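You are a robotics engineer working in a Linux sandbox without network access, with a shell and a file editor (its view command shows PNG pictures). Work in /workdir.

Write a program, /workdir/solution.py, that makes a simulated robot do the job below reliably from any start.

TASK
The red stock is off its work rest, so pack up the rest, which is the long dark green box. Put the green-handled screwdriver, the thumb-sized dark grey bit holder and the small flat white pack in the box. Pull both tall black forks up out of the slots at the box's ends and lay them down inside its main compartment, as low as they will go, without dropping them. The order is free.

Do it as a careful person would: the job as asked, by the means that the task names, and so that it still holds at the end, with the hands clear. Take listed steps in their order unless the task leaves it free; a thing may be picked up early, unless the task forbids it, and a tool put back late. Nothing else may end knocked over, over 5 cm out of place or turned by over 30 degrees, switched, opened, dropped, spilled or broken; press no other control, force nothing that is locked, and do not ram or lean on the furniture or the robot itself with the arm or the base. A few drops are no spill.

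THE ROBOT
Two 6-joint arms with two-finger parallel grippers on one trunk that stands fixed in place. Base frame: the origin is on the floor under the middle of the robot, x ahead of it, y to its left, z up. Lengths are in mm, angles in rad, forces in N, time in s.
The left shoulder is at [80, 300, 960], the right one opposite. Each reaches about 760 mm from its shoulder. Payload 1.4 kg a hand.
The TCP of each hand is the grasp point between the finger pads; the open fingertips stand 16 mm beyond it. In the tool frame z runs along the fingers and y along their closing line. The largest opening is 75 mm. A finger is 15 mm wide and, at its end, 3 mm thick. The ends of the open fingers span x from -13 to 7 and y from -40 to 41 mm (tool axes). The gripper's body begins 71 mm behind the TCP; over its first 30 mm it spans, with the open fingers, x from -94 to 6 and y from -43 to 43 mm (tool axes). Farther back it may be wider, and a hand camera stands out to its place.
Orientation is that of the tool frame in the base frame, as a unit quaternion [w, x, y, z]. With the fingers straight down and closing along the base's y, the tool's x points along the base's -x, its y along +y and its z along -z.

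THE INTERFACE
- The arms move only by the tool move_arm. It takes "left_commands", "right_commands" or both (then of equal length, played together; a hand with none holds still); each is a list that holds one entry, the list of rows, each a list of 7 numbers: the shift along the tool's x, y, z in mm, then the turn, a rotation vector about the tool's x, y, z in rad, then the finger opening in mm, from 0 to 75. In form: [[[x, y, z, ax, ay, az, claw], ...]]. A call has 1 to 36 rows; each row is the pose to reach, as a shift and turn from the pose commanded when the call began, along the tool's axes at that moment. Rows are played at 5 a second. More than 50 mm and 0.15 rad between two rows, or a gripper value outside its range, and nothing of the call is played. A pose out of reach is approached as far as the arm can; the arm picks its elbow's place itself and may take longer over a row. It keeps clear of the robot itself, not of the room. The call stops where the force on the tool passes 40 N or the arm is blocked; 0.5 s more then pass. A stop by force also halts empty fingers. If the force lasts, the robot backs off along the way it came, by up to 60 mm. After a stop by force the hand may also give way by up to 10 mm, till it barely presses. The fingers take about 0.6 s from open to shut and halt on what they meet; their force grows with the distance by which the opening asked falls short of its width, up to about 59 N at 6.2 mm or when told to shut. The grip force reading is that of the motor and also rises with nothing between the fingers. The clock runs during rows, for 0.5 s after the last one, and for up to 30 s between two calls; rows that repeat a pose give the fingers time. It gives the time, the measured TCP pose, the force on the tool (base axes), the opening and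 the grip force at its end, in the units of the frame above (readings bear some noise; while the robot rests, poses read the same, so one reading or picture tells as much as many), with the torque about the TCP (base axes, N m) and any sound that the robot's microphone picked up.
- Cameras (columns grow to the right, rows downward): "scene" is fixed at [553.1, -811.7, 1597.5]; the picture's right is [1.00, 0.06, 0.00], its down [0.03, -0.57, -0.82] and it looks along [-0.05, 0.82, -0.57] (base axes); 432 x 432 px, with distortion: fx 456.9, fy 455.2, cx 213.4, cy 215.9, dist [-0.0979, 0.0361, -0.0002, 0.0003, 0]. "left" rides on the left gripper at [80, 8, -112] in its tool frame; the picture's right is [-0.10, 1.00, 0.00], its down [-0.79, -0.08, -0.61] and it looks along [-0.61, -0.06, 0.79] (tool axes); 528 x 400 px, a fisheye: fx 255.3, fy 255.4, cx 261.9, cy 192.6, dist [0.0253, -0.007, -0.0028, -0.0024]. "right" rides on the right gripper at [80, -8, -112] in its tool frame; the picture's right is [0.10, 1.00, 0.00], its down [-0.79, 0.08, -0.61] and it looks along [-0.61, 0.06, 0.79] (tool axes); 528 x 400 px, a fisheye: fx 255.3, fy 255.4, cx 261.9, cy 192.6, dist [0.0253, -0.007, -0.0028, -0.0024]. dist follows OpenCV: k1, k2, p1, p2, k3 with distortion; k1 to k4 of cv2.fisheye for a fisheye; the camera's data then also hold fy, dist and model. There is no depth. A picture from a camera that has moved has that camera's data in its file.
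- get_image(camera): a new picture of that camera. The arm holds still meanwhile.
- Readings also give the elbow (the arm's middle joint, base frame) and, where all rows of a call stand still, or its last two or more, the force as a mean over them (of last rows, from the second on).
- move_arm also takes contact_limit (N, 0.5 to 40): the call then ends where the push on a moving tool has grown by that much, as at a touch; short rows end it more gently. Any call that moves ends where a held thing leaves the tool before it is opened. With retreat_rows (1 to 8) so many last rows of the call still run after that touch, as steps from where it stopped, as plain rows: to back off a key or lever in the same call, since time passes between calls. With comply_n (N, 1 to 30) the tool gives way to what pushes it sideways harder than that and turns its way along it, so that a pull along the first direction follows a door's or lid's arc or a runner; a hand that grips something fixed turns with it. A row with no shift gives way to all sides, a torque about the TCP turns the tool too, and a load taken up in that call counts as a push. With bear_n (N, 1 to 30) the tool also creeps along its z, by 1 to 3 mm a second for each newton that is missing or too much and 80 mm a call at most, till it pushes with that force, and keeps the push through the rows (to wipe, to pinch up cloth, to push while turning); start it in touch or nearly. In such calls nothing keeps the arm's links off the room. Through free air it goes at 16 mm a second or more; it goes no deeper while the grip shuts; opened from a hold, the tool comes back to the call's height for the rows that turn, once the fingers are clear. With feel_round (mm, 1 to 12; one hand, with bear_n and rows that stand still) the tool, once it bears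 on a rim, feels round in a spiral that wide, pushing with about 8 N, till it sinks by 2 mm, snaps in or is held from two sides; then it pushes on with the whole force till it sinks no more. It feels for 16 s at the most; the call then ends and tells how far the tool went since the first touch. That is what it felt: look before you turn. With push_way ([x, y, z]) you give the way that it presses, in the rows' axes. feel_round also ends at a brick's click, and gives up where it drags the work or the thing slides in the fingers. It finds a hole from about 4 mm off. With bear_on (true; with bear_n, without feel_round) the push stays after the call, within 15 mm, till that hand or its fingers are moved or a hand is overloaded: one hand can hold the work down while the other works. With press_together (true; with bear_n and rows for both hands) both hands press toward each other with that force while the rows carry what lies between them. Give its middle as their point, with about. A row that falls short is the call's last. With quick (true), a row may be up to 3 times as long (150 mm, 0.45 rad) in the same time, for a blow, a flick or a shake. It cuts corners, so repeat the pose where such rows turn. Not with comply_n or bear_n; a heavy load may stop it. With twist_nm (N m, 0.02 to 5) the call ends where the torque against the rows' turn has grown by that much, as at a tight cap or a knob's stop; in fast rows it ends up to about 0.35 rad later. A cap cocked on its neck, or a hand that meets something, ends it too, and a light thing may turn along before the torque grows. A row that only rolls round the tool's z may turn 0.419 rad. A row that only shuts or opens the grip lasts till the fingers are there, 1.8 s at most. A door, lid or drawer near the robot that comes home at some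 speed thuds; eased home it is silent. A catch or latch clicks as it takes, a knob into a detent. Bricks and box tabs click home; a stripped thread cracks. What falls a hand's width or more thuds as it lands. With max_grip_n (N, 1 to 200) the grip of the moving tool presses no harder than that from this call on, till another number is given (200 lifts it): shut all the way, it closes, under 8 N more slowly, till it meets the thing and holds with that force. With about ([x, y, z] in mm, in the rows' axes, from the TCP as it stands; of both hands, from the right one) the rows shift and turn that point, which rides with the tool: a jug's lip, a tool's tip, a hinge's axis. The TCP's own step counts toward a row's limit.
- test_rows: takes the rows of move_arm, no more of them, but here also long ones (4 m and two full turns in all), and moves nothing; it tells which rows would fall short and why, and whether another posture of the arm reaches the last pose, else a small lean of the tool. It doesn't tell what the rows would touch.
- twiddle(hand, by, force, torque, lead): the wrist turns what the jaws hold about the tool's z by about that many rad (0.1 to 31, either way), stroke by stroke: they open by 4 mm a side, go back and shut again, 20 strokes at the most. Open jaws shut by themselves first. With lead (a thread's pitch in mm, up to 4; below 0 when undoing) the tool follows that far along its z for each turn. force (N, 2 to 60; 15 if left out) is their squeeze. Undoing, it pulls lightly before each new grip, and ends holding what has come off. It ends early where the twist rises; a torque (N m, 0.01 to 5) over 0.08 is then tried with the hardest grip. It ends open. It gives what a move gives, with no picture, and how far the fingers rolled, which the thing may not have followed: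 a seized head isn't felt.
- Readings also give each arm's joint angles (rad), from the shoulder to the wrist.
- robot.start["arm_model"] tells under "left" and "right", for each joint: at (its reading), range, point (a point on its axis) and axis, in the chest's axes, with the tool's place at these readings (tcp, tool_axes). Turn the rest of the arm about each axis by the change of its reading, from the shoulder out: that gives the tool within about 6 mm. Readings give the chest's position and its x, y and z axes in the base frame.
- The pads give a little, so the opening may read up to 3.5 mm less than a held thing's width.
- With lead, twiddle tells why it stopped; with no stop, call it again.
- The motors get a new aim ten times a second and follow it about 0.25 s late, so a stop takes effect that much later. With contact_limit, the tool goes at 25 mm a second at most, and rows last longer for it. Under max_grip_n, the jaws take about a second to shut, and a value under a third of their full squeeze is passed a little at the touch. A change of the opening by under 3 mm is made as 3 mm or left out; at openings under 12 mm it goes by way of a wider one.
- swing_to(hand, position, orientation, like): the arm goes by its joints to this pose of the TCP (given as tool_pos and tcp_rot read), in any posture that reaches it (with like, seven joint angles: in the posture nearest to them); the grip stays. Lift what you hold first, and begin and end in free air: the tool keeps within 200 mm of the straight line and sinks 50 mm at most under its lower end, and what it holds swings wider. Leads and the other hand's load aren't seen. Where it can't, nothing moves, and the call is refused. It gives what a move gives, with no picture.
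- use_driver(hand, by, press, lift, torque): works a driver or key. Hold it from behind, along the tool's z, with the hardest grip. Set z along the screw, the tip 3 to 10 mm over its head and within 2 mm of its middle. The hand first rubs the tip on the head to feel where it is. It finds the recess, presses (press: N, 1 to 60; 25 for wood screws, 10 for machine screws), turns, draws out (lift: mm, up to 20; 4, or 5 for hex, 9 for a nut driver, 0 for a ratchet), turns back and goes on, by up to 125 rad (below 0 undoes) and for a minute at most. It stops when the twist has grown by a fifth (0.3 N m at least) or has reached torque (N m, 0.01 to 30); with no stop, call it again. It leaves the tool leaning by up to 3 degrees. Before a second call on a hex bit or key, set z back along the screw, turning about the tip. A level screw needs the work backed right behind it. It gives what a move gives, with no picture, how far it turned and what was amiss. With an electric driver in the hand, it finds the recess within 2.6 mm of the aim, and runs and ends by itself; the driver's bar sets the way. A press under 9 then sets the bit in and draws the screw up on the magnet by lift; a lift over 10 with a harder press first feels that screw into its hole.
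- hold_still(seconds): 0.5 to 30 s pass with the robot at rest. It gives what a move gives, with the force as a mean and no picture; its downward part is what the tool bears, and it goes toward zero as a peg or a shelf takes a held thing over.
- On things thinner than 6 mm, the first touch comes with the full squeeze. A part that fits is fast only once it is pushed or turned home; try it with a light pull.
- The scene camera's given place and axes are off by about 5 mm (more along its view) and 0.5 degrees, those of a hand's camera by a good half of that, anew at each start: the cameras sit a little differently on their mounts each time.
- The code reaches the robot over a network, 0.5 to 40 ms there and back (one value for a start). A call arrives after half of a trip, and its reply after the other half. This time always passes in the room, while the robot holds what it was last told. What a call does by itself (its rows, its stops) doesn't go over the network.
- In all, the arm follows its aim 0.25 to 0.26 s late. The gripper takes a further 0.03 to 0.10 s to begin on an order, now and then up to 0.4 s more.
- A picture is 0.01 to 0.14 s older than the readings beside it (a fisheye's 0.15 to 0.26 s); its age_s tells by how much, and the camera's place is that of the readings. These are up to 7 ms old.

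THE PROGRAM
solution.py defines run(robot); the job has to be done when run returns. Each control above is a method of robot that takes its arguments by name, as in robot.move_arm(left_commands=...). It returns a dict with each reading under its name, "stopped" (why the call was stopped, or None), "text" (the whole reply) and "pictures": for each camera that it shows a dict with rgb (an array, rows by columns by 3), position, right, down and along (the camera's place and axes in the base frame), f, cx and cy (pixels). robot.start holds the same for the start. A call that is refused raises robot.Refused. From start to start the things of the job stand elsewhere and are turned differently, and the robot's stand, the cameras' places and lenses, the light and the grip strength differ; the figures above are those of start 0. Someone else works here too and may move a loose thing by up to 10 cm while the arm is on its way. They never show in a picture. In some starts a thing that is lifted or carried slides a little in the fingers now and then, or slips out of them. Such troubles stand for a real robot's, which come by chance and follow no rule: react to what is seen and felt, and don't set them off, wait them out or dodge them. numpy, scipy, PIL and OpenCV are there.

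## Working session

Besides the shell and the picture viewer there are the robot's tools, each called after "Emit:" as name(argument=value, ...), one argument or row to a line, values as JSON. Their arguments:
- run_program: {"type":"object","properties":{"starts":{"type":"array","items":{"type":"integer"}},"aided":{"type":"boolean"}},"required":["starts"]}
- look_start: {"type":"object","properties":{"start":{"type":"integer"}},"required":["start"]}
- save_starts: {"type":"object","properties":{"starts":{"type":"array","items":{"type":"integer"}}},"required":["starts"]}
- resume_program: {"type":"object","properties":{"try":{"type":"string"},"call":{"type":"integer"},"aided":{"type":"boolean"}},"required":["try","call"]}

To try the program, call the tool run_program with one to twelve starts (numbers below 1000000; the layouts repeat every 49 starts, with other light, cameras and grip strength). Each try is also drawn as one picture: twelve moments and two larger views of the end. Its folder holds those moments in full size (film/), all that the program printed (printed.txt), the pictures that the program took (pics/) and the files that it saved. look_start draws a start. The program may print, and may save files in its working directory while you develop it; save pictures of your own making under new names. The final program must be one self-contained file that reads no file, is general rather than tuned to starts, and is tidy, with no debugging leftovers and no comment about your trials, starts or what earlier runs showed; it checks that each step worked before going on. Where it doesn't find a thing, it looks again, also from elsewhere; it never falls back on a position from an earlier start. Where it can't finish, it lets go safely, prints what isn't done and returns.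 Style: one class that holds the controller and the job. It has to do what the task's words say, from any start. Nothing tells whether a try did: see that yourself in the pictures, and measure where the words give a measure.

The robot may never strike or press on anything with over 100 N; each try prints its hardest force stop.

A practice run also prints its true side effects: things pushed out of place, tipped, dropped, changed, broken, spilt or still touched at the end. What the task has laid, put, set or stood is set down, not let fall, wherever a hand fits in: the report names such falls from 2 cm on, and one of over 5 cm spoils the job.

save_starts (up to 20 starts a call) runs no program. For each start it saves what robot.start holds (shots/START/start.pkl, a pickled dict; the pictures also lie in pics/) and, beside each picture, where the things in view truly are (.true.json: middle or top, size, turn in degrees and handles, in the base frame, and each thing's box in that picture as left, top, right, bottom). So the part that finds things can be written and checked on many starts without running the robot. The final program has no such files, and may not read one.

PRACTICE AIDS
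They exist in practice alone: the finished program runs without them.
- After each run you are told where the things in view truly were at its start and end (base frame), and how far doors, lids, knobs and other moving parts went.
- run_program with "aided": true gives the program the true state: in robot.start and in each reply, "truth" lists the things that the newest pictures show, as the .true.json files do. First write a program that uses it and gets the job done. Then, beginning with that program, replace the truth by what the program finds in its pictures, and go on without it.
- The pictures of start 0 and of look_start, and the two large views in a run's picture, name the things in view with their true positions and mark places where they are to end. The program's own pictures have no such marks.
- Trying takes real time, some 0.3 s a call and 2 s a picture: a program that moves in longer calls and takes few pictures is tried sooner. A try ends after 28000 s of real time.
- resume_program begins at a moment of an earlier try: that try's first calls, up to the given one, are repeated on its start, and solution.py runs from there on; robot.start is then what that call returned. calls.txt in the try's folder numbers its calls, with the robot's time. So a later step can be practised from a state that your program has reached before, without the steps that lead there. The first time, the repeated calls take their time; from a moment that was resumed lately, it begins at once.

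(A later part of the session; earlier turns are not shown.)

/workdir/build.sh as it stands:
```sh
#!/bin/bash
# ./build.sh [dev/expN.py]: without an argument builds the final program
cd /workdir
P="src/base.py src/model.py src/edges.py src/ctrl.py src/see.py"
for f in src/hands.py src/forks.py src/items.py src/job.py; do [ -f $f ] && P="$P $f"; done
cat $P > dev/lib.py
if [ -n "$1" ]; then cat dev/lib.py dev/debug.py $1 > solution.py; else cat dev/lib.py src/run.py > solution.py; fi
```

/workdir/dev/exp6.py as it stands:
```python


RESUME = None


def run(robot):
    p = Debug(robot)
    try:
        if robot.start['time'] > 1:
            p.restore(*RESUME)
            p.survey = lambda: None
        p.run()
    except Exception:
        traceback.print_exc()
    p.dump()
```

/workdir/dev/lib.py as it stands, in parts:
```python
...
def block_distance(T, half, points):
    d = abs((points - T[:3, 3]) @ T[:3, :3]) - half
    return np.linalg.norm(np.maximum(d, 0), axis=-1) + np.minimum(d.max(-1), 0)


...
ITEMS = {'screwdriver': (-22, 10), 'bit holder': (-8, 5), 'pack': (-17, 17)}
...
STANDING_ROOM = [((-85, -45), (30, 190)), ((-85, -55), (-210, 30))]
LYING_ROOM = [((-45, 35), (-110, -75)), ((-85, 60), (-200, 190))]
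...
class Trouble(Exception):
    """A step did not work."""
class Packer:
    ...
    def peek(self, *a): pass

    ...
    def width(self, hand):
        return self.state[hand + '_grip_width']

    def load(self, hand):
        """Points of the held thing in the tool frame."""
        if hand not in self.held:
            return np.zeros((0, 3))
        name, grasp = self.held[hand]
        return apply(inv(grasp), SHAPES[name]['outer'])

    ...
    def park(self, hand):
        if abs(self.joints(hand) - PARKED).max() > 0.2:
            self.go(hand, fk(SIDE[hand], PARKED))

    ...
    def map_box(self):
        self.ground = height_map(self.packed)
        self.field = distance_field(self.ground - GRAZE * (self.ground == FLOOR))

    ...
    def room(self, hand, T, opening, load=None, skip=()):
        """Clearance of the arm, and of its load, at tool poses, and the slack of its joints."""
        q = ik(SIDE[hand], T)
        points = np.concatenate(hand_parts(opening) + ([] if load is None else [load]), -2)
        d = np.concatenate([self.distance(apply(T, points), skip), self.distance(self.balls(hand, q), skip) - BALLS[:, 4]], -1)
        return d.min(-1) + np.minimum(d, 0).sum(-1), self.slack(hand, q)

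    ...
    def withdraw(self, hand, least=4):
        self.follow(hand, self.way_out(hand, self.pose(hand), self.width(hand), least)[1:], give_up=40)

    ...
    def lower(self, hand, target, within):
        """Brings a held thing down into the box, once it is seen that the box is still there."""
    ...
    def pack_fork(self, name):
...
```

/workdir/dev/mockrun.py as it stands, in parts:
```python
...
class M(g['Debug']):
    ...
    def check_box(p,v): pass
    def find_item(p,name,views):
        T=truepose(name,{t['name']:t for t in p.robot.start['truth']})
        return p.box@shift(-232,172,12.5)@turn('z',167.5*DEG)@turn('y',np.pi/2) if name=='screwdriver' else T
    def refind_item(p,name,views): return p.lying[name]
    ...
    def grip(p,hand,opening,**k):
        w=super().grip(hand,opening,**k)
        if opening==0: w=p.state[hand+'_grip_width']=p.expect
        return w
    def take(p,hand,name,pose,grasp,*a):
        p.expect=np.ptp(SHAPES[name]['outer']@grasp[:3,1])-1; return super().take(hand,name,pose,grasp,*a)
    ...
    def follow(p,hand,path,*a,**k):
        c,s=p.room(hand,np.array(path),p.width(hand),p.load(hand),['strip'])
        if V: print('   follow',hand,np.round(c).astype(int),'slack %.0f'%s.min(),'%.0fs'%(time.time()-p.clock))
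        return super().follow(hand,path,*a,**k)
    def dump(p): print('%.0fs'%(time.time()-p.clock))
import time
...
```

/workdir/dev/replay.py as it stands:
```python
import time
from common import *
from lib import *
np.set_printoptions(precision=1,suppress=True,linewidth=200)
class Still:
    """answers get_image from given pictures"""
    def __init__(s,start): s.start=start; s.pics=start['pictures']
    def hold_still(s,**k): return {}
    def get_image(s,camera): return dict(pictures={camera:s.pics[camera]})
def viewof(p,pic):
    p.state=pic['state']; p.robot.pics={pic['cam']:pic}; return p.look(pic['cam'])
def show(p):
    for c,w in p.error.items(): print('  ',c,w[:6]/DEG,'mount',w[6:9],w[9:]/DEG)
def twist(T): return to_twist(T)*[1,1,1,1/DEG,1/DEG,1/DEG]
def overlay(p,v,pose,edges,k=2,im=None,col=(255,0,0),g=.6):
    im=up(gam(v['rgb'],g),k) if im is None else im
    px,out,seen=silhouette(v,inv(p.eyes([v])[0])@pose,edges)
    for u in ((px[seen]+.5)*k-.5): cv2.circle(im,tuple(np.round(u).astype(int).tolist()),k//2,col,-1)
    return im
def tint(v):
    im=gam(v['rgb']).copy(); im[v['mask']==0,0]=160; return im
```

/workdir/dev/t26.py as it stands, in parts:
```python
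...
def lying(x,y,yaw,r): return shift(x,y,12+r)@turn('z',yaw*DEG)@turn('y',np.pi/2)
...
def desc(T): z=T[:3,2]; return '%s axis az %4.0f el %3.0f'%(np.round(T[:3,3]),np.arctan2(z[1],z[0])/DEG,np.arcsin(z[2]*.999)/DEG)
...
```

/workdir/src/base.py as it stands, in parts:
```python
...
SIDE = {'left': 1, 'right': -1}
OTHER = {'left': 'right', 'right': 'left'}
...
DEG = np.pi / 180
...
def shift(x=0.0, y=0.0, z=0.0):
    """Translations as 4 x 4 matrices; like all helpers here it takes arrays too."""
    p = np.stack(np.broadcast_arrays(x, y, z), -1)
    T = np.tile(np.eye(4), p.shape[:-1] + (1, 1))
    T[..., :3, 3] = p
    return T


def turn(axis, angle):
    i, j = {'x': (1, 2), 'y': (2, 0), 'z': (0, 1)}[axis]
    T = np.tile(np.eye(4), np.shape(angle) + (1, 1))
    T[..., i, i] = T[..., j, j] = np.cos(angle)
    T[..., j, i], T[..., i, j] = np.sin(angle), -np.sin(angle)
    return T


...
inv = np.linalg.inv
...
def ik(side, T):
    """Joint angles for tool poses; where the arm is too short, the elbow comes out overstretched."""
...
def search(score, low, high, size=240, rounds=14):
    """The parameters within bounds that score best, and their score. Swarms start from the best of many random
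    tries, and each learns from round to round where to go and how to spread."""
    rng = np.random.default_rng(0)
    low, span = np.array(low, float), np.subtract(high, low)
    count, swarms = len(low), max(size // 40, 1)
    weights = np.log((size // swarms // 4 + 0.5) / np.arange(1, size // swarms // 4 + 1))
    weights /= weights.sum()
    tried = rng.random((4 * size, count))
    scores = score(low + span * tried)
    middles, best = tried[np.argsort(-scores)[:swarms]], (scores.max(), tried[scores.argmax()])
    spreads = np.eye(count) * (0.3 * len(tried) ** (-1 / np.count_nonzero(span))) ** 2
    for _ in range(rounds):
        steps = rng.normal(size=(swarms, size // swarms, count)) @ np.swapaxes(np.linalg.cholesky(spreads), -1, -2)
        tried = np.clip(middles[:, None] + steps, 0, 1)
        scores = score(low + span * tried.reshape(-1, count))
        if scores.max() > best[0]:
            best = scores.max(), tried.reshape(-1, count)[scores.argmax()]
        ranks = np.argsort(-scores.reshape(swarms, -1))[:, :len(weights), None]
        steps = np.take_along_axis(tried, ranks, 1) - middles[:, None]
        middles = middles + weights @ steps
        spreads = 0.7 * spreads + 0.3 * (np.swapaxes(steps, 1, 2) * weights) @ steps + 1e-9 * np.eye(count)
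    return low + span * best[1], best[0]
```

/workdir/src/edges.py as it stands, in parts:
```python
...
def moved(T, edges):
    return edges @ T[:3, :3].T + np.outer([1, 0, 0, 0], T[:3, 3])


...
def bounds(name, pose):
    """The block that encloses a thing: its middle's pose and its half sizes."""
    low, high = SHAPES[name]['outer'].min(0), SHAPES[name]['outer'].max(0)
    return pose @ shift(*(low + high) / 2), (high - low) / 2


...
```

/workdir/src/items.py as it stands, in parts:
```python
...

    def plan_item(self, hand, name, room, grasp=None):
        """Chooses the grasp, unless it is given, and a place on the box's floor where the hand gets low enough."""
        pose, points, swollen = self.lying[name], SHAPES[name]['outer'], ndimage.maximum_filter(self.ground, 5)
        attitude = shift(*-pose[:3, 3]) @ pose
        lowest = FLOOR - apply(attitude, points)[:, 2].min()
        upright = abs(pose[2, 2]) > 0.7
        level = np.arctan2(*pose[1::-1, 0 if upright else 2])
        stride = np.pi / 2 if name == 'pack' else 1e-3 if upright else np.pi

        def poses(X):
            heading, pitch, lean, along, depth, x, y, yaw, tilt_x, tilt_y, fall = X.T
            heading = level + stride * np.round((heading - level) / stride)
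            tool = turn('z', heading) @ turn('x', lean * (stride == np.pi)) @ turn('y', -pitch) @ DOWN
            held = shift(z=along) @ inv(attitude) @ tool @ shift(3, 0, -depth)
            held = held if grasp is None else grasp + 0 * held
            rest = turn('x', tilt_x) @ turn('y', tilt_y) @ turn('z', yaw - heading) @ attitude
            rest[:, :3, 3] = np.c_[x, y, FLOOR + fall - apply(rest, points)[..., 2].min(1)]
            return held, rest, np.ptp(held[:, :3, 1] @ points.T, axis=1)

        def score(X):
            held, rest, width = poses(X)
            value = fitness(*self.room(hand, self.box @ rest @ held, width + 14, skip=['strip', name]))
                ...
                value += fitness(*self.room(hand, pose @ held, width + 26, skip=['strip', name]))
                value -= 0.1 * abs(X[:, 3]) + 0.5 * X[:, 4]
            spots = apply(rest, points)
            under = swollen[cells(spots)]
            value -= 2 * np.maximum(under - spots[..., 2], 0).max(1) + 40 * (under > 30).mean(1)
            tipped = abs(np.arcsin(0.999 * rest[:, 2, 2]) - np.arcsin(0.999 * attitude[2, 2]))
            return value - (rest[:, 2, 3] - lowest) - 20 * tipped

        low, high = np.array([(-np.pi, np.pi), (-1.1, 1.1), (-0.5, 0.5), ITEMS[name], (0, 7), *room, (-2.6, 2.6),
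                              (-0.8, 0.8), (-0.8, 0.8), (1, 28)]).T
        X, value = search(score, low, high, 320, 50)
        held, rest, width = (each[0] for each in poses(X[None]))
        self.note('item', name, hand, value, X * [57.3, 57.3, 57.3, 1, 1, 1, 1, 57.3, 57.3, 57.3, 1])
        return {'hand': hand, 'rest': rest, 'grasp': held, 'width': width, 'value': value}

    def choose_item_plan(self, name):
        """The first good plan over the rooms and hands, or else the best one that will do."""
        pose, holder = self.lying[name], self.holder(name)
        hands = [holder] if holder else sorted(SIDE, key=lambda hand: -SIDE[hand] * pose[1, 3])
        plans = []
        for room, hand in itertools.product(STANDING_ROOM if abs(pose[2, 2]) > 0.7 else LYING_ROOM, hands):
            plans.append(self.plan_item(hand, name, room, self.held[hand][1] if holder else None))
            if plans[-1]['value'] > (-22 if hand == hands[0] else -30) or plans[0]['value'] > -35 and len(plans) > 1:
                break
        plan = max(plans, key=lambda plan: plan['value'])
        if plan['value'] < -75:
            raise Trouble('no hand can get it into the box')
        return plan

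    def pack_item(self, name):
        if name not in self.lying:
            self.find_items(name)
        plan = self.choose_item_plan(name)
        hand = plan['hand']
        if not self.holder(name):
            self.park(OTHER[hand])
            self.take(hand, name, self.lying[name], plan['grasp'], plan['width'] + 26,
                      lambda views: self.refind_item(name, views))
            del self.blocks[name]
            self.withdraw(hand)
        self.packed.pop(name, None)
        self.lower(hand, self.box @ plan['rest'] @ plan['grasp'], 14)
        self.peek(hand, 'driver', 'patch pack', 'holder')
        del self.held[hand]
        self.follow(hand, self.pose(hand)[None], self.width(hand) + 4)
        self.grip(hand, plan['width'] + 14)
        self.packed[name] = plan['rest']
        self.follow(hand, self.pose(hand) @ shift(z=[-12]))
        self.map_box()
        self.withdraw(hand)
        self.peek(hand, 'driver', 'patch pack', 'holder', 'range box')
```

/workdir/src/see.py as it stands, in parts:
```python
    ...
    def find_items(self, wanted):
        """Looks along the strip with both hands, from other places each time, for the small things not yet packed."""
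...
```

```bash
cd /workdir; python - <<'E'
s=open('src/base.py').read()
s=s.replace('''    """The parameters within bounds that score best, and their score. Swarms start from the best of many random
    tries, and each learns from round to round where to go and how to spread."""''','''    """The parameters within bounds that score best, and their score. In each slice of the first parameter's range
    a swarm starts from the best of many random tries, and learns from round to round where to go and how to spread."""''')
s=s.replace('''    tried = rng.random((4 * size, count))
    scores = score(low + span * tried)
    middles, best = tried[np.argsort(-scores)[:swarms]], (scores.max(), tried[scores.argmax()])
''','''    tried = rng.random((4 * size, count))
    tried[:, 0] = np.linspace(0, 1, len(tried))
    scores = score(low + span * tried)
    middles = tried[[part[scores[part].argmax()] for part in np.array_split(np.arange(len(tried)), swarms)]]
    best = scores.max(), tried[scores.argmax()]
''')
open('src/base.py','w').write(s)
s=open('src/items.py').read()
s=s.replace('''        stride = np.pi / 2 if name == 'pack' else 1e-3 if upright else np.pi

        def poses(X):
            heading, pitch, lean, along, depth, x, y, yaw, tilt_x, tilt_y, fall = X.T
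            heading = level + stride * np.round((heading - level) / stride)
''','''        stride = np.pi / 2 if name == 'pack' else 1e-3 if upright else np.pi

        def poses(X):
            heading, pitch, lean, along, depth, x, y, yaw, tilt_x, tilt_y, fall = X.T
            yaw = yaw * np.sign(heading)
            heading = level + stride * np.floor(heading / stride)
''').replace("np.array([(-np.pi, np.pi), (-1.1, 1.1), (-0.5, 0.5), ITEMS[name], (0, 7), *room, (-2.6, 2.6),\n                              (-0.8, 0.8)","np.array([(-2 * np.pi, 2 * np.pi), (-1.1, 1.1), (-0.5, 0.5), ITEMS[name], (0, 7), *room, (-0.3, 2.6),\n                              (-0.8, 0.8)")
open('src/items.py','w').write(s)
E
./build.sh dev/exp6.py; cd dev; cat > t40.py <<'E'
from replay import *
import sys
from t26 import lying,desc
class P(Packer):
    def note(s,*a): s.X=a[4]
d,T=load(14)
for bx,by in [(680,110),(680,10),(630,-40),(680,-90),(680,160),(630,60),(630,110)][int(sys.argv[1])::2]:
    p=P(Still(d)); p.box=shift(bx,by,900)
    p.packed={'degreaser':lying(24.8,1.6,26,26),'oil can':lying(0,112.5,-93,30.5)}; p.map_box()
    name='screwdriver'; p.lying[name]=p.box@shift(-232,172,12.5)@turn('z',167.5*DEG)@turn('y',np.pi/2)
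    for hand in SIDE:
        if hand=='right' and by>50: continue
        Q=p.plan_item(hand,name,LYING_ROOM[0]); A=p.lying[name]@Q['grasp']; B=p.box@Q['rest']@Q['grasp']
        print(bx,by,hand[0],'%.0f'%Q['value'],p.X,desc(Q['rest']),'pick',np.round(p.room(hand,A,51.)),np.round(ik(SIDE[hand],A)/DEG),'place',np.round(p.room(hand,B,39.)),np.round(ik(SIDE[hand],B)/DEG),flush=True)
E
(OMP_NUM_THREADS=1 python t40.py 0 > /tmp/a.txt 2>&1 &  OMP_NUM_THREADS=1 python t40.py 1 > /tmp/b.txt 2>&1; wait); cat /tmp/a.txt /tmp/b.txt
```

```text
680 110 l -17 [ 269.4    5.5    0.6    2.7    6.4    4.9 -103.4   70.   -19.3  -43.6    8.5] [   5. -103.   35.] axis az -104 el   5 pick [ 9. 23.] [ 3. 30. 80. 65. 90. -9.] place [8. 5.] [ 24.  64.  33.  38.  99. 101.]
630 -40 l -46 [-152.4   51.7   -0.5  -10.4    6.   -10.2 -105.7   64.2    0.1  -27.4   20.6] [ -10. -106.   55.] axis az  113 el -11 pick [ 6. 38.] [ 31.  -3. 137.  -4. 104.  12.] place [9. 5.] [ 38.  66.  32.  15.  78. -31.]
630 -40 r -12 [-256.2   -3.1   -8.7    6.4    7.   -44.9 -107.3   91.7   -0.6  -19.9    2.7] [ -45. -107.   26.] axis az  -92 el   0 pick [6. 5.] [  57.   58.   33.   80.   90. -111.] place [9. 6.] [ 11.  56.  34.  78.  90. 103.]
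680 160 l -14 [ 283.6    3.1    0.5    4.6    6.7    0.3 -100.9   74.6  -11.   -39.6    9.8] [   0. -101.   35.] axis az -102 el   1 pick [ 9. 20.] [ -3.  32.  77.  68.  90. -16.] place [9. 5.] [20. 62. 33. 46. 98. 97.]
630 110 l -12 [ 191.2    1.9    3.4    5.7    7.   -12.1 -100.4   78.2   -8.3  -34.2    7.3] [ -12. -100.   32.] axis az -100 el   2 pick [ 9. 25.] [ 5. 21. 93. 63. 93. -7.] place [9. 6.] [ 27.  59.  34.  57. 100. 106.]
680 10 l -62 [-67.3  50.9  -0.3 -17.5   3.4 -14.2 -97.4  62.4  -1.7 -31.2  17.4] [-14. -97.  59.] axis az  114 el -15 pick [ 4. 46.] [ 18.   5. 129.  -4.  94.   4.] place [6. 3.] [ 31.  68.  31.  11.  75. -34.]
680 10 r -73 [-197.2  -45.5  -11.6    9.6    7.    34.8 -104.3  128.6  -44.5  -37.4    1.1] [  35. -104.   34.] axis az -121 el  16 pick [1. 1.] [  66.   70.   29.   59.  132. -106.] place [9. 6.] [ 13.  56.  50.  28.  86. 112.]
680 -90 l -119 [-38.5  16.2   1.1   2.5   7.  -44.7 -75.1  46.1 -45.7 -45.8   8.3] [-45. -75. 110.] axis az  163 el -60 pick [ 8. 31.] [30. 33. 75. 57. 96. 17.] place [5. 5.] [41. 64. 33.  6. 99. 10.]
680 -90 r -14 [-319.4  -13.    -0.     8.2    7.    -8.1 -105.8  102.    -5.2  -24.8    8.4] [  -8. -106.   32.] axis az -101 el   0 pick [9. 3.] [  53.   60.   31.   83.  102. -115.] place [9. 5.] [  3.  60.  33.  60.  83. 103.]
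630 60 l -14 [ 339.3    1.5    2.4    6.4    7.     1.2 -101.    72.7  -11.9  -41.6    9.8] [   1. -101.   34.] axis az -103 el   0 pick [ 9. 23.] [13. 23. 90. 65. 92.  0.] place [9. 5.] [ 31.  62.  33.  46. 103. 105.]
```

```bash
cd /workdir; python - <<'E'
s=open('src/items.py').read()
s=s.replace('''    def plan_item(self, hand, name, room, grasp=None):
        """Chooses the grasp, unless it is given, and a place on the box's floor where the hand gets low enough."""''','''    def plan_item(self, hand, name, room, place=None):
        """Chooses a place on the box's floor where the hand gets low enough, unless a place is given, and the grasp,
        unless the thing is held already."""''')
s=s.replace('''        upright = abs(pose[2, 2]) > 0.7
        level''','''        upright, grasp = abs(pose[2, 2]) > 0.7, self.held.get(hand, (name, None))[1]
        level''')
s=s.replace('''            return held, rest, np.ptp(''','''            return held, rest if place is None else place + 0 * rest, np.ptp(''')
a=s.index("    def choose_item_plan")
s=s[:a]+'''    def choose_item_plan(self, name):
        """The first good plan over the rooms and hands, or else the best one."""
        pose, holder, plans = self.lying[name], self.holder(name), []
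        for room in STANDING_ROOM if abs(pose[2, 2]) > 0.7 else LYING_ROOM:
            between_y = pose[1, 3] + 2 * (self.box[1, 3] + np.mean(room[1]))
            for hand in [holder] if holder else sorted(SIDE, key=lambda hand: -SIDE[hand] * between_y):
                plans.append(self.plan_item(hand, name, room))
                if plans[-1]['value'] > -19:
                    return plans[-1]
            if max(plan['value'] for plan in plans) > -30:
                break
        return max(plans, key=lambda plan: plan['value'])

    def plan_relay(self, name):
        """Plans to move a thing along the bench, without turning it, to a free spot that both arms reach."""
        pose = self.lying[name]
        x = self.site[0, 3] - 215
        places = [shift(x - pose[0, 3], y - pose[1, 3], 1) @ pose for y in (-40, 0, -80, 40, -120, 80)]
        others = [block for thing, block in self.blocks.items() if thing in ITEMS and thing != name]
        place = max(places, key=lambda T: min([70] + [block_distance(*block, T[:3, 3]) for block in others]))
        return self.plan_item('left' if pose[1, 3] > 0 else 'right', name, LYING_ROOM[0], inv(self.box) @ place)

    def move_item(self, name, plan):
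        hand = plan['hand']
        if plan['value'] < -75:
            raise Trouble('no hand can carry it there')
        if not self.holder(name):
            self.park(OTHER[hand])
            self.take(hand, name, self.lying[name], plan['grasp'], plan['width'] + 26,
                      lambda views: self.refind_item(name, views))
            del self.blocks[name]
            self.withdraw(hand)
        self.lower(hand, self.box @ plan['rest'] @ plan['grasp'], 14)
        self.peek(hand, 'driver', 'patch pack', 'holder')
        del self.held[hand]
        self.follow(hand, self.pose(hand)[None], self.width(hand) + 4)
        self.grip(hand, plan['width'] + 14)
        self.follow(hand, self.pose(hand) @ shift(z=[-12]))

    def pack_item(self, name):
        if name not in self.lying:
            self.find_items(name)
        plan = self.choose_item_plan(name)
        if plan['value'] < -35 and not self.holder(name) and abs(self.lying[name][1, 3]) > 125:
            relay = self.plan_relay(name)
            self.move_item(name, relay)
            self.blocks[name] = bounds(name, self.box @ relay['rest'])
            self.withdraw(relay['hand'])
            self.find_items(name)
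            plan = self.choose_item_plan(name)
        self.move_item(name, plan)
        self.packed[name] = plan['rest']
        self.map_box()
        self.withdraw(plan['hand'])
        self.peek(plan['hand'], 'driver', 'patch pack', 'holder', 'range box')
'''
open('src/items.py','w').write(s)
E
./build.sh dev/exp6.py; cd dev; python - <<'E'
s=open('mockrun.py').read()
s=s.replace("    def find_item(p,name,views):\n","    def plan_relay(p,name):\n        r=super().plan_relay(name); p.moved={name:p.box@r['rest']}; return r\n    moved={}\n    def find_item(p,name,views):\n        if name in p.moved: return p.moved[name]\n")
s=s.replace("    def dump(p)","    def pack_fork(p,name):\n        if not os.environ.get('NF'): super().pack_fork(name)\n    def dump(p)")
open('mockrun.py','w').write(s)
E
(NF=1 OMP_NUM_THREADS=1 python mockrun.py 37 11 > /tmp/a.txt 2>&1 &  NF=1 OMP_NUM_THREADS=1 python mockrun.py 14 0 > /tmp/b.txt 2>&1; wait); cat /tmp/a.txt /tmp/b.txt | grep -v -E "lowered|# slot|# held" | sed -E 's/([0-9]\.[0-9])[0-9]+/\1/g' | cut -c1-170
```

```text
START 37
   # item screwdriver left -79.9 [348.1   6.2  -1.1   0.7   7.  -23.3 -79.   16.2 -35.  -44.2  27.8]
   # item screwdriver right -72.9 [-197.2  -45.5  -11.6    9.6    7.    34.8 -104.3  128.6  -44.5  -37.4    1.1]
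   # item screwdriver left -68.7 [-73.4  37.9   0.6 -12.6   7.  -45.5  10.6  92.9 -20.  -20.5  23.1]
   # item screwdriver right -72.5 [-171.    53.7   12.4   10.     7.    59.4 -161.3   37.4   18.   -12.9   12.4]
   # item screwdriver left 1.1 [-126.    34.8   -0.     0.     7.    28.8  -86.1  -11.7  -38.5   16.3   26.3]
   # item screwdriver right -15.8 [320.8  16.4  -0.5   0.9   6.9  21.7 -83.1  99.2   6.3 -43.5  12.3]
   # item bit holder left -9.8 [-194.2   31.4   -1.     5.     6.8  -59.3  148.     1.9   -2.9   -0.5    5.1]
   # item pack left -3.4 [-39.5  37.1   3.6  17.    0.  -59.6  96.5   1.4  -1.5  -0.3   1. ]
Not packed: wide fork, narrow fork
138s
START 11
   # item screwdriver right -14.4 [-319.4  -13.    -0.     8.2    7.    -8.1 -105.8  102.    -5.2  -24.8    8.4]
   # item bit holder left -21.7 [-113.    41.1  -19.1    5.     6.9  -52.7  146.9    4.8   -5.4    0.4   15.8]
   # item bit holder right -21.2 [-53.6  39.3  -6.2   4.9   6.7 -54.9  30.2  -6.6   7.9   0.7  14.2]
   # item pack right -15.3 [-125.2   44.8   28.6   16.9    0.   -58.4   70.2   -6.9    7.6    1.5    7.2]
Not packed: wide fork, narrow fork
84s
START 14
   # item screwdriver left -17.0 [ 269.4    5.5    0.6    2.7    6.4    4.9 -103.4   70.   -19.3  -43.6    8.5]
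   # item bit holder left -4.5 [-262.6   26.8   24.7    5.     4.8  -64.5  150.3    0.2   -0.6   -0.4    1.2]
   # item pack left -3.8 [187.1  41.3 -27.7  17.    0.1 -58.3  33.7  -0.3  -0.2   2.4   1. ]
Not packed: wide fork, narrow fork
80s
START 0
   # item screwdriver right -11.5 [-256.2   -3.1   -8.7    6.4    7.   -44.9 -107.3   91.7   -0.6  -19.9    2.7]
   # item bit holder left -2.9 [ 45.3  24.8   5.3   5.    2.3 -68.4 148.5   0.2   0.1   0.7   1.1]
   # item pack right -3.8 [360.   37.3  15.   17.    0.  -57.6  30.6   6.5   2.9   0.7   1.3]
Not packed: wide fork, narrow fork
83s
```

```bash
cd /workdir; ls; wc -l src/*.py dev/debug.py dev/exp6.py; cat build.sh
```

```text
build.sh
dev
pics
runs
shots
solution.py
src
start0
view
  145 src/base.py
  258 src/ctrl.py
  180 src/edges.py
  187 src/forks.py
   41 src/hands.py
   98 src/items.py
   44 src/job.py
  134 src/model.py
    4 src/run.py
  245 src/see.py
   64 dev/debug.py
   15 dev/exp6.py
 1415 total
#!/bin/bash
# ./build.sh [dev/expN.py]: without an argument builds the final program
cd /workdir
P="src/base.py src/model.py src/edges.py src/ctrl.py src/see.py"
for f in src/hands.py src/forks.py src/items.py src/job.py; do [ -f $f ] && P="$P $f"; done
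cat $P > dev/lib.py
if [ -n "$1" ]; then cat dev/lib.py dev/debug.py $1 > solution.py; else cat dev/lib.py src/run.py > solution.py; fi
```

```bash
cd /workdir; cat src/base.py src/model.py
```

```text
import itertools

import cv2
import numpy as np
from scipy import ndimage
from scipy.spatial.transform import Rotation

SIDE = {'left': 1, 'right': -1}
OTHER = {'left': 'right', 'right': 'left'}
JOINTS = [0, 1, 3, 4, 5, 6]
RANGE = np.array([[-2.583, 3.019], [-1.536, 2.059], [0.035, 3.054],
                  [-1.536, 1.536], [0.035, 3.107], [-2.059, 2.059]])
UPPER, FORE, BEND = 264.0, np.hypot(245, 60), np.arctan2(60, 245)
DEG = np.pi / 180
BENCH = 900.0


def shift(x=0.0, y=0.0, z=0.0):
    """Translations as 4 x 4 matrices; like all helpers here it takes arrays too."""
    p = np.stack(np.broadcast_arrays(x, y, z), -1)
    T = np.tile(np.eye(4), p.shape[:-1] + (1, 1))
    T[..., :3, 3] = p
    return T


def turn(axis, angle):
    i, j = {'x': (1, 2), 'y': (2, 0), 'z': (0, 1)}[axis]
    T = np.tile(np.eye(4), np.shape(angle) + (1, 1))
    T[..., i, i] = T[..., j, j] = np.cos(angle)
    T[..., j, i], T[..., i, j] = np.sin(angle), -np.sin(angle)
    return T


def from_twist(v):
    """A pose from a shift and a rotation vector."""
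    v = np.asarray(v, float)
    T = shift(v[..., 0], v[..., 1], v[..., 2])
    T[..., :3, :3] = Rotation.from_rotvec(v[..., 3:].reshape(-1, 3)).as_matrix().reshape(T[..., :3, :3].shape)
    return T


def to_twist(T):
    spin = Rotation.from_matrix(T[..., :3, :3].reshape(-1, 3, 3)).as_rotvec()
    return np.concatenate([T[..., :3, 3], spin.reshape(T[..., :3, 3].shape)], -1)


def apply(T, points):
    return np.asarray(points) @ np.swapaxes(T[..., :3, :3], -1, -2) + T[..., None, :3, 3]


def unit(v):
    return v / np.maximum(np.linalg.norm(v, axis=-1, keepdims=True), 1e-9)


inv = np.linalg.inv
DOWN = turn('y', np.pi)


def links(side, q):
    """Frames of upper arm, forearm, wrist and tool for the six joint angles."""
    q = np.moveaxis(np.asarray(q, float), -1, 0)
    upper = shift(60, 300 * side, 960) @ turn('z', -side * q[0]) @ shift(20) @ turn('y', q[1])
    fore = upper @ shift(z=UPPER) @ turn('y', q[2] - np.pi / 2)
    wrist = fore @ shift(245, 0, 60) @ turn('y', q[3] - np.pi / 2)
    tool = wrist @ shift(z=-74) @ turn('x', side * (q[4] - np.pi / 2)) @ turn('z', side * q[5])
    return upper, fore, wrist, tool @ DOWN @ shift(44, 0, 166.3)


def fk(side, q):
    return links(side, q)[-1]


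def ik(side, T):
    """Joint angles for tool poses; where the arm is too short, the elbow comes out overstretched."""
    W = shift(-60, -300 * side, -960) @ T @ shift(-44, 0, -166.3) @ DOWN
    yaw = np.arctan2(W[..., 1, 3], W[..., 0, 3])
    W = turn('z', -yaw) @ W
    swing = np.arcsin(np.clip(-W[..., 1, 2], -1, 1))
    pitch = np.arctan2(W[..., 0, 2], W[..., 2, 2])
    roll = np.arctan2(W[..., 1, 0], W[..., 1, 1])
    r, z = W[..., 0, 3] - 20 + 74 * np.sin(pitch), W[..., 2, 3] + 74 * np.cos(pitch)
    c = (r * r + z * z - UPPER ** 2 - FORE ** 2) / (2 * UPPER * FORE)
    elbow = np.arccos(np.clip(c, -1, 1)) - np.sqrt(np.maximum(c - 1, 0))
    lean = np.arctan2(r, z) - np.arctan2(FORE * np.sin(elbow), UPPER + FORE * np.cos(elbow))
    nod = (pitch - lean - elbow - BEND + 2 * np.pi) % (2 * np.pi) - np.pi
    return np.stack([-side * yaw, lean, elbow + BEND, nod, np.pi / 2 + side * swing, side * roll], -1)


def project(picture, points):
    """Pixels of points given in the camera's frame."""
    k = picture['dist']
    x, y, z = np.moveaxis(points, -1, 0)
    if picture['model'] == 'fisheye':
        r = np.maximum(np.hypot(x, y), 1e-9)
        a = np.arctan2(r, z)
        gain = a * np.polyval([k[3], k[2], k[1], k[0], 1], a * a) / r
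    else:
        z = np.maximum(z, 1e-3)
        gain = np.polyval([k[1], k[0], 1], np.minimum((x * x + y * y) / z ** 2, 2)) / z
    return np.stack([picture['f'] * gain * x + picture['cx'], picture['fy'] * gain * y + picture['cy']], -1)


def unproject(picture, pixels):
    """Unit rays of pixels in the camera's frame."""
    k = picture['dist']
    xy = (np.asarray(pixels, float) - [picture['cx'], picture['cy']]) / [picture['f'], picture['fy']]
    d = a = np.maximum(np.linalg.norm(xy, axis=-1, keepdims=True), 1e-9)
    fisheye = picture['model'] == 'fisheye'
    for _ in range(8):
        a = d / np.polyval([k[3], k[2], k[1], k[0], 1] if fisheye else [k[1], k[0], 1], a * a)
    a = a if fisheye else np.arctan(a)
    return np.concatenate([xy / d * np.sin(a), np.cos(a)], -1)


def between(A, B, count):
    """Poses on the straight way from A to B, both included."""
    t = np.linspace(0, 1, count).reshape((-1,) + (1,) * (np.broadcast(A, B).ndim - 1))
    return A @ from_twist(t * to_twist(inv(A) @ B))


def search(score, low, high, size=240, rounds=14):
    """The parameters within bounds that score best, and their score. In each slice of the first parameter's range
    a swarm starts from the best of many random tries, and learns from round to round where to go and how to spread."""
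    rng = np.random.default_rng(0)
    low, span = np.array(low, float), np.subtract(high, low)
    count, swarms = len(low), max(size // 40, 1)
    weights = np.log((size // swarms // 4 + 0.5) / np.arange(1, size // swarms // 4 + 1))
    weights /= weights.sum()
    tried = rng.random((4 * size, count))
    tried[:, 0] = np.linspace(0, 1, len(tried))
    scores = score(low + span * tried)
    middles = tried[[part[scores[part].argmax()] for part in np.array_split(np.arange(len(tried)), swarms)]]
    best = scores.max(), tried[scores.argmax()]
    spreads = np.eye(count) * (0.3 * len(tried) ** (-1 / np.count_nonzero(span))) ** 2
    for _ in range(rounds):
        steps = rng.normal(size=(swarms, size // swarms, count)) @ np.swapaxes(np.linalg.cholesky(spreads), -1, -2)
        tried = np.clip(middles[:, None] + steps, 0, 1)
        scores = score(low + span * tried.reshape(-1, count))
        if scores.max() > best[0]:
            best = scores.max(), tried.reshape(-1, count)[scores.argmax()]
        ranks = np.argsort(-scores.reshape(swarms, -1))[:, :len(weights), None]
        steps = np.take_along_axis(tried, ranks, 1) - middles[:, None]
        middles = middles + weights @ steps
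        spreads = 0.7 * spreads + 0.3 * (np.swapaxes(steps, 1, 2) * weights) @ steps + 1e-9 * np.eye(count)
    return low + span * best[1], best[0]


def along(corners, step=10.0, closed=True):
    """Points at even steps along a polygon or polyline."""
    c = np.asarray(corners, float)
    ends = zip(c, np.roll(c, -1, 0) if closed else c[1:])
    return np.concatenate([np.linspace(a, b, int(np.linalg.norm(b - a) / step) + 1, endpoint=False)
                           for a, b in ends] + [c[-1:]] * (not closed))


def rounded(x, y, half_x, half_y, radius):
    """Signed distance from a rectangle with round corners."""
    a, b = abs(x) - half_x + radius, abs(y) - half_y + radius
    return np.hypot(np.maximum(a, 0), np.maximum(b, 0)) + np.minimum(np.maximum(a, b), 0) - radius


def block_distance(T, half, points):
    d = abs((points - T[:3, 3]) @ T[:3, :3]) - half
    return np.linalg.norm(np.maximum(d, 0), axis=-1) + np.minimum(d.max(-1), 0)


# The hand in the tool frame. A finger's y is counted from its pad.
FINGER = np.concatenate([
    along([(7, 0, 16), (-13, 0, 16), (-55, 0, -45), (-80, 0, -64), (7, 0, -66)], 14),
    along([(7, 3, 16), (-13, 3, 16), (-55, 12, -45), (-80, 12, -66), (-40, 20, -66), (7, 26, -66)], 10),
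    along([(-13, 3, 16), (-30, 22, -66)], 12, False)])
PALM = np.concatenate([along([(7, 43, z), (-94, 43, z), (-94, -43, z), (7, -43, z)], 18) for z in (-71, -101)])
BALLS = [(3, x, 0, -114, 13) for x in range(0, 70, 16)] + [(3, 85, 0, -117, 21)]
BALLS += [(3, -44, 0, z, 33) for z in (-120, -145, -170)]
BALLS += [(2, 0, 0, 0, 46), (2, 0, 0, -45, 44), (2, 45, 0, -74, 40), (2, 75, 0, -74, 40)]
BALLS += [(1, x, 0, 60, 40) for x in range(20, 220, 40)] + [(0, 0, 0, z, 45) for z in range(60, 290, 50)]
BALLS = np.array(BALLS, float)


def hand_parts(opening):
    """Points of the palm and of the two fingers."""
    half = np.multiply.outer(opening, [0, 0.5, 0])[..., None, :]
    return [PALM + 0 * half, FINGER + half, (FINGER + half) * [1, -1, 1]]


# The box about the middle of its base: x across, y along it.
FLOOR, LEDGE, RIM = 12.0, 98.0, 115.0


def box_height(x, y):
    inner = rounded(x, y, 98, 258, 22)
    height = np.interp(inner, [0, 18, 27, 27.1], [FLOOR, LEDGE, LEDGE, RIM])
    holder = (abs(x + 5) < 65) & ((y < -240) | (y > 233))
    ribs = (abs(abs(x + 5) - 61) < 4) & ((y < -226) | (y > 195))
    height = np.where(holder | ribs, np.maximum(height, 103), height)
    handles = (abs(x) < 62) & (abs(y) < 310)
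    return np.where(rounded(x, y, 133, 292, 50) < 0, height, RIM * handles)


# Half outlines of the forks: across, and up from the foot.
FORK_THICK, FORK_MIDDLE, FORK_WEIGHT, PULL = 25.0, 100.0, 1.3, 80.0
FORKS = {
    'wide fork': [(54, 0), (56, 55), (55, 150), (46, 170), (52, 185), (55, 218), (36, 218), (23, 171), (0, 131)],
    'narrow fork': [(54, 0), (56, 55), (52, 112), (47, 116), (47, 140), (39, 146), (39, 158), (51, 169), (47, 195),
                    (52, 225), (50, 231), (25, 231), (17, 172), (0, 135)]}


def edge_grasp(up, out, dip):
    """The tool's pose in a fork's frame when it reaches in over the near edge and holds the fork by its faces."""
    return shift(-out, 0, up) @ turn('y', dip - np.pi / 2) @ DOWN


def tilted(pose, way, angle):
    """A lying fork's pose with its near edge raised about its far edge."""
    return pose @ shift(55, way * FORK_THICK / 2) @ turn('z', way * angle) @ shift(-55, -way * FORK_THICK / 2)


# The cans that are kept in the box: radius along their length.
CANS = {'degreaser': [(-62, 26), (62, 26)],
        'oil can': [(-69, 30.5), (46, 30.5), (58, 25), (65, 12), (71, 10), (72, 7), (87, 7)]}

# The small things about their middles.
SCREWDRIVER = [(-40, 8), (-36, 11.5), (-15, 12.5), (12, 11), (30, 7.5), (40, 9), (48, 7), (50, 2.5), (102, 2.5)]
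BIT_HOLDER = [(-20, 9), (-17, 9.8), (6, 9.8), (11, 7.5), (12, 4.8), (32, 4.8)]
PACK = np.array([18.0, 7.0, 25.0])
# Where each may be held along its length.
ITEMS = {'screwdriver': (-22, 10), 'bit holder': (-8, 5), 'pack': (-17, 17)}
# Where they may go, across and along the box, best first. What stands fits beside the near wall; what lies
# needs the open middle, where the forks will slope over it.
STANDING_ROOM = [((-85, -45), (30, 190)), ((-85, -55), (-210, 30))]
LYING_ROOM = [((-45, 35), (-110, -75)), ((-85, 60), (-200, 190))]
# The strip of bench between the robot and the box.
STRIP = np.stack(np.meshgrid(np.arange(-320, -60, 3.0), np.arange(-420, 330, 3.0), indexing='ij'), -1)

CELL = 2.5
GRID = np.stack(np.meshgrid(np.arange(-200, 200, CELL), np.arange(-370, 370, CELL), indexing='ij'), -1)
BOX_HEIGHTS = box_height(*np.moveaxis(GRID, -1, 0))
LEVELS = CELL * np.arange(76)
UNDER_RIM = (abs(GRID[..., :1]) > 106 + 0.2 * LEVELS) & (LEVELS < 90)


def distance_field(heights):
    solid = (LEVELS < heights[..., None]) & ~UNDER_RIM
    steps = ndimage.distance_transform_edt(~solid) - ndimage.distance_transform_edt(solid) + solid - 0.5
    return (CELL * steps).astype(np.float32)


def field_distance(field, points):
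    cell = (points - [*GRID[0, 0], 0]) / CELL
    inside = np.clip(cell, 0, np.array(field.shape) - 1)
    d = ndimage.map_coordinates(field, np.moveaxis(inside, -1, 0), order=1)
    return np.hypot(np.maximum(d, 0), CELL * np.linalg.norm(cell - inside, axis=-1)) + np.minimum(d, 0)


def cells(points):
    """Where points of the box frame lie on the grid."""
    index = np.clip(np.round((points[..., :2] - GRID[0, 0]) / CELL), 0, np.array(GRID.shape[:2]) - 1)
    return tuple(np.moveaxis(index.astype(int), -1, 0))


def height_map(things):
    """The heights in and round the box with things lying in it."""
    heights = BOX_HEIGHTS.copy()
    for name, pose in things.items():
        points = apply(pose, SHAPES[name]['dense'])
        np.maximum.at(heights, cells(points), points[:, 2])
    return heights


PARKED = np.array([-25, -25, 85, 80, 90, 0]) * DEG
SLOTS = {'wide fork': shift(-2, 253, 50), 'narrow fork': shift(-2, -260, 50)}
PULLS = {'wide fork': 'left', 'narrow fork': 'right'}
POSTURES = np.array([[8, 2, 91, 78, 90, 0], [7, -12, 97, 60, 84, 77], [44, 25, 48, 70, 115, 7],
                     [28, -12, 97, 60, 96, -77], [-29, -10, 94, 48, 38, -17]]) * DEG


def fitness(clear, slack):
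    """Zero for a pose with room to spare and joints well within their range, far below for one that is ruled out."""
    return 2 * np.minimum(clear - 9, 0) + 12 * np.minimum(clear - 4, 0) + np.minimum(slack - 5, 0) + 6 * np.minimum(slack - 1, 0)
```

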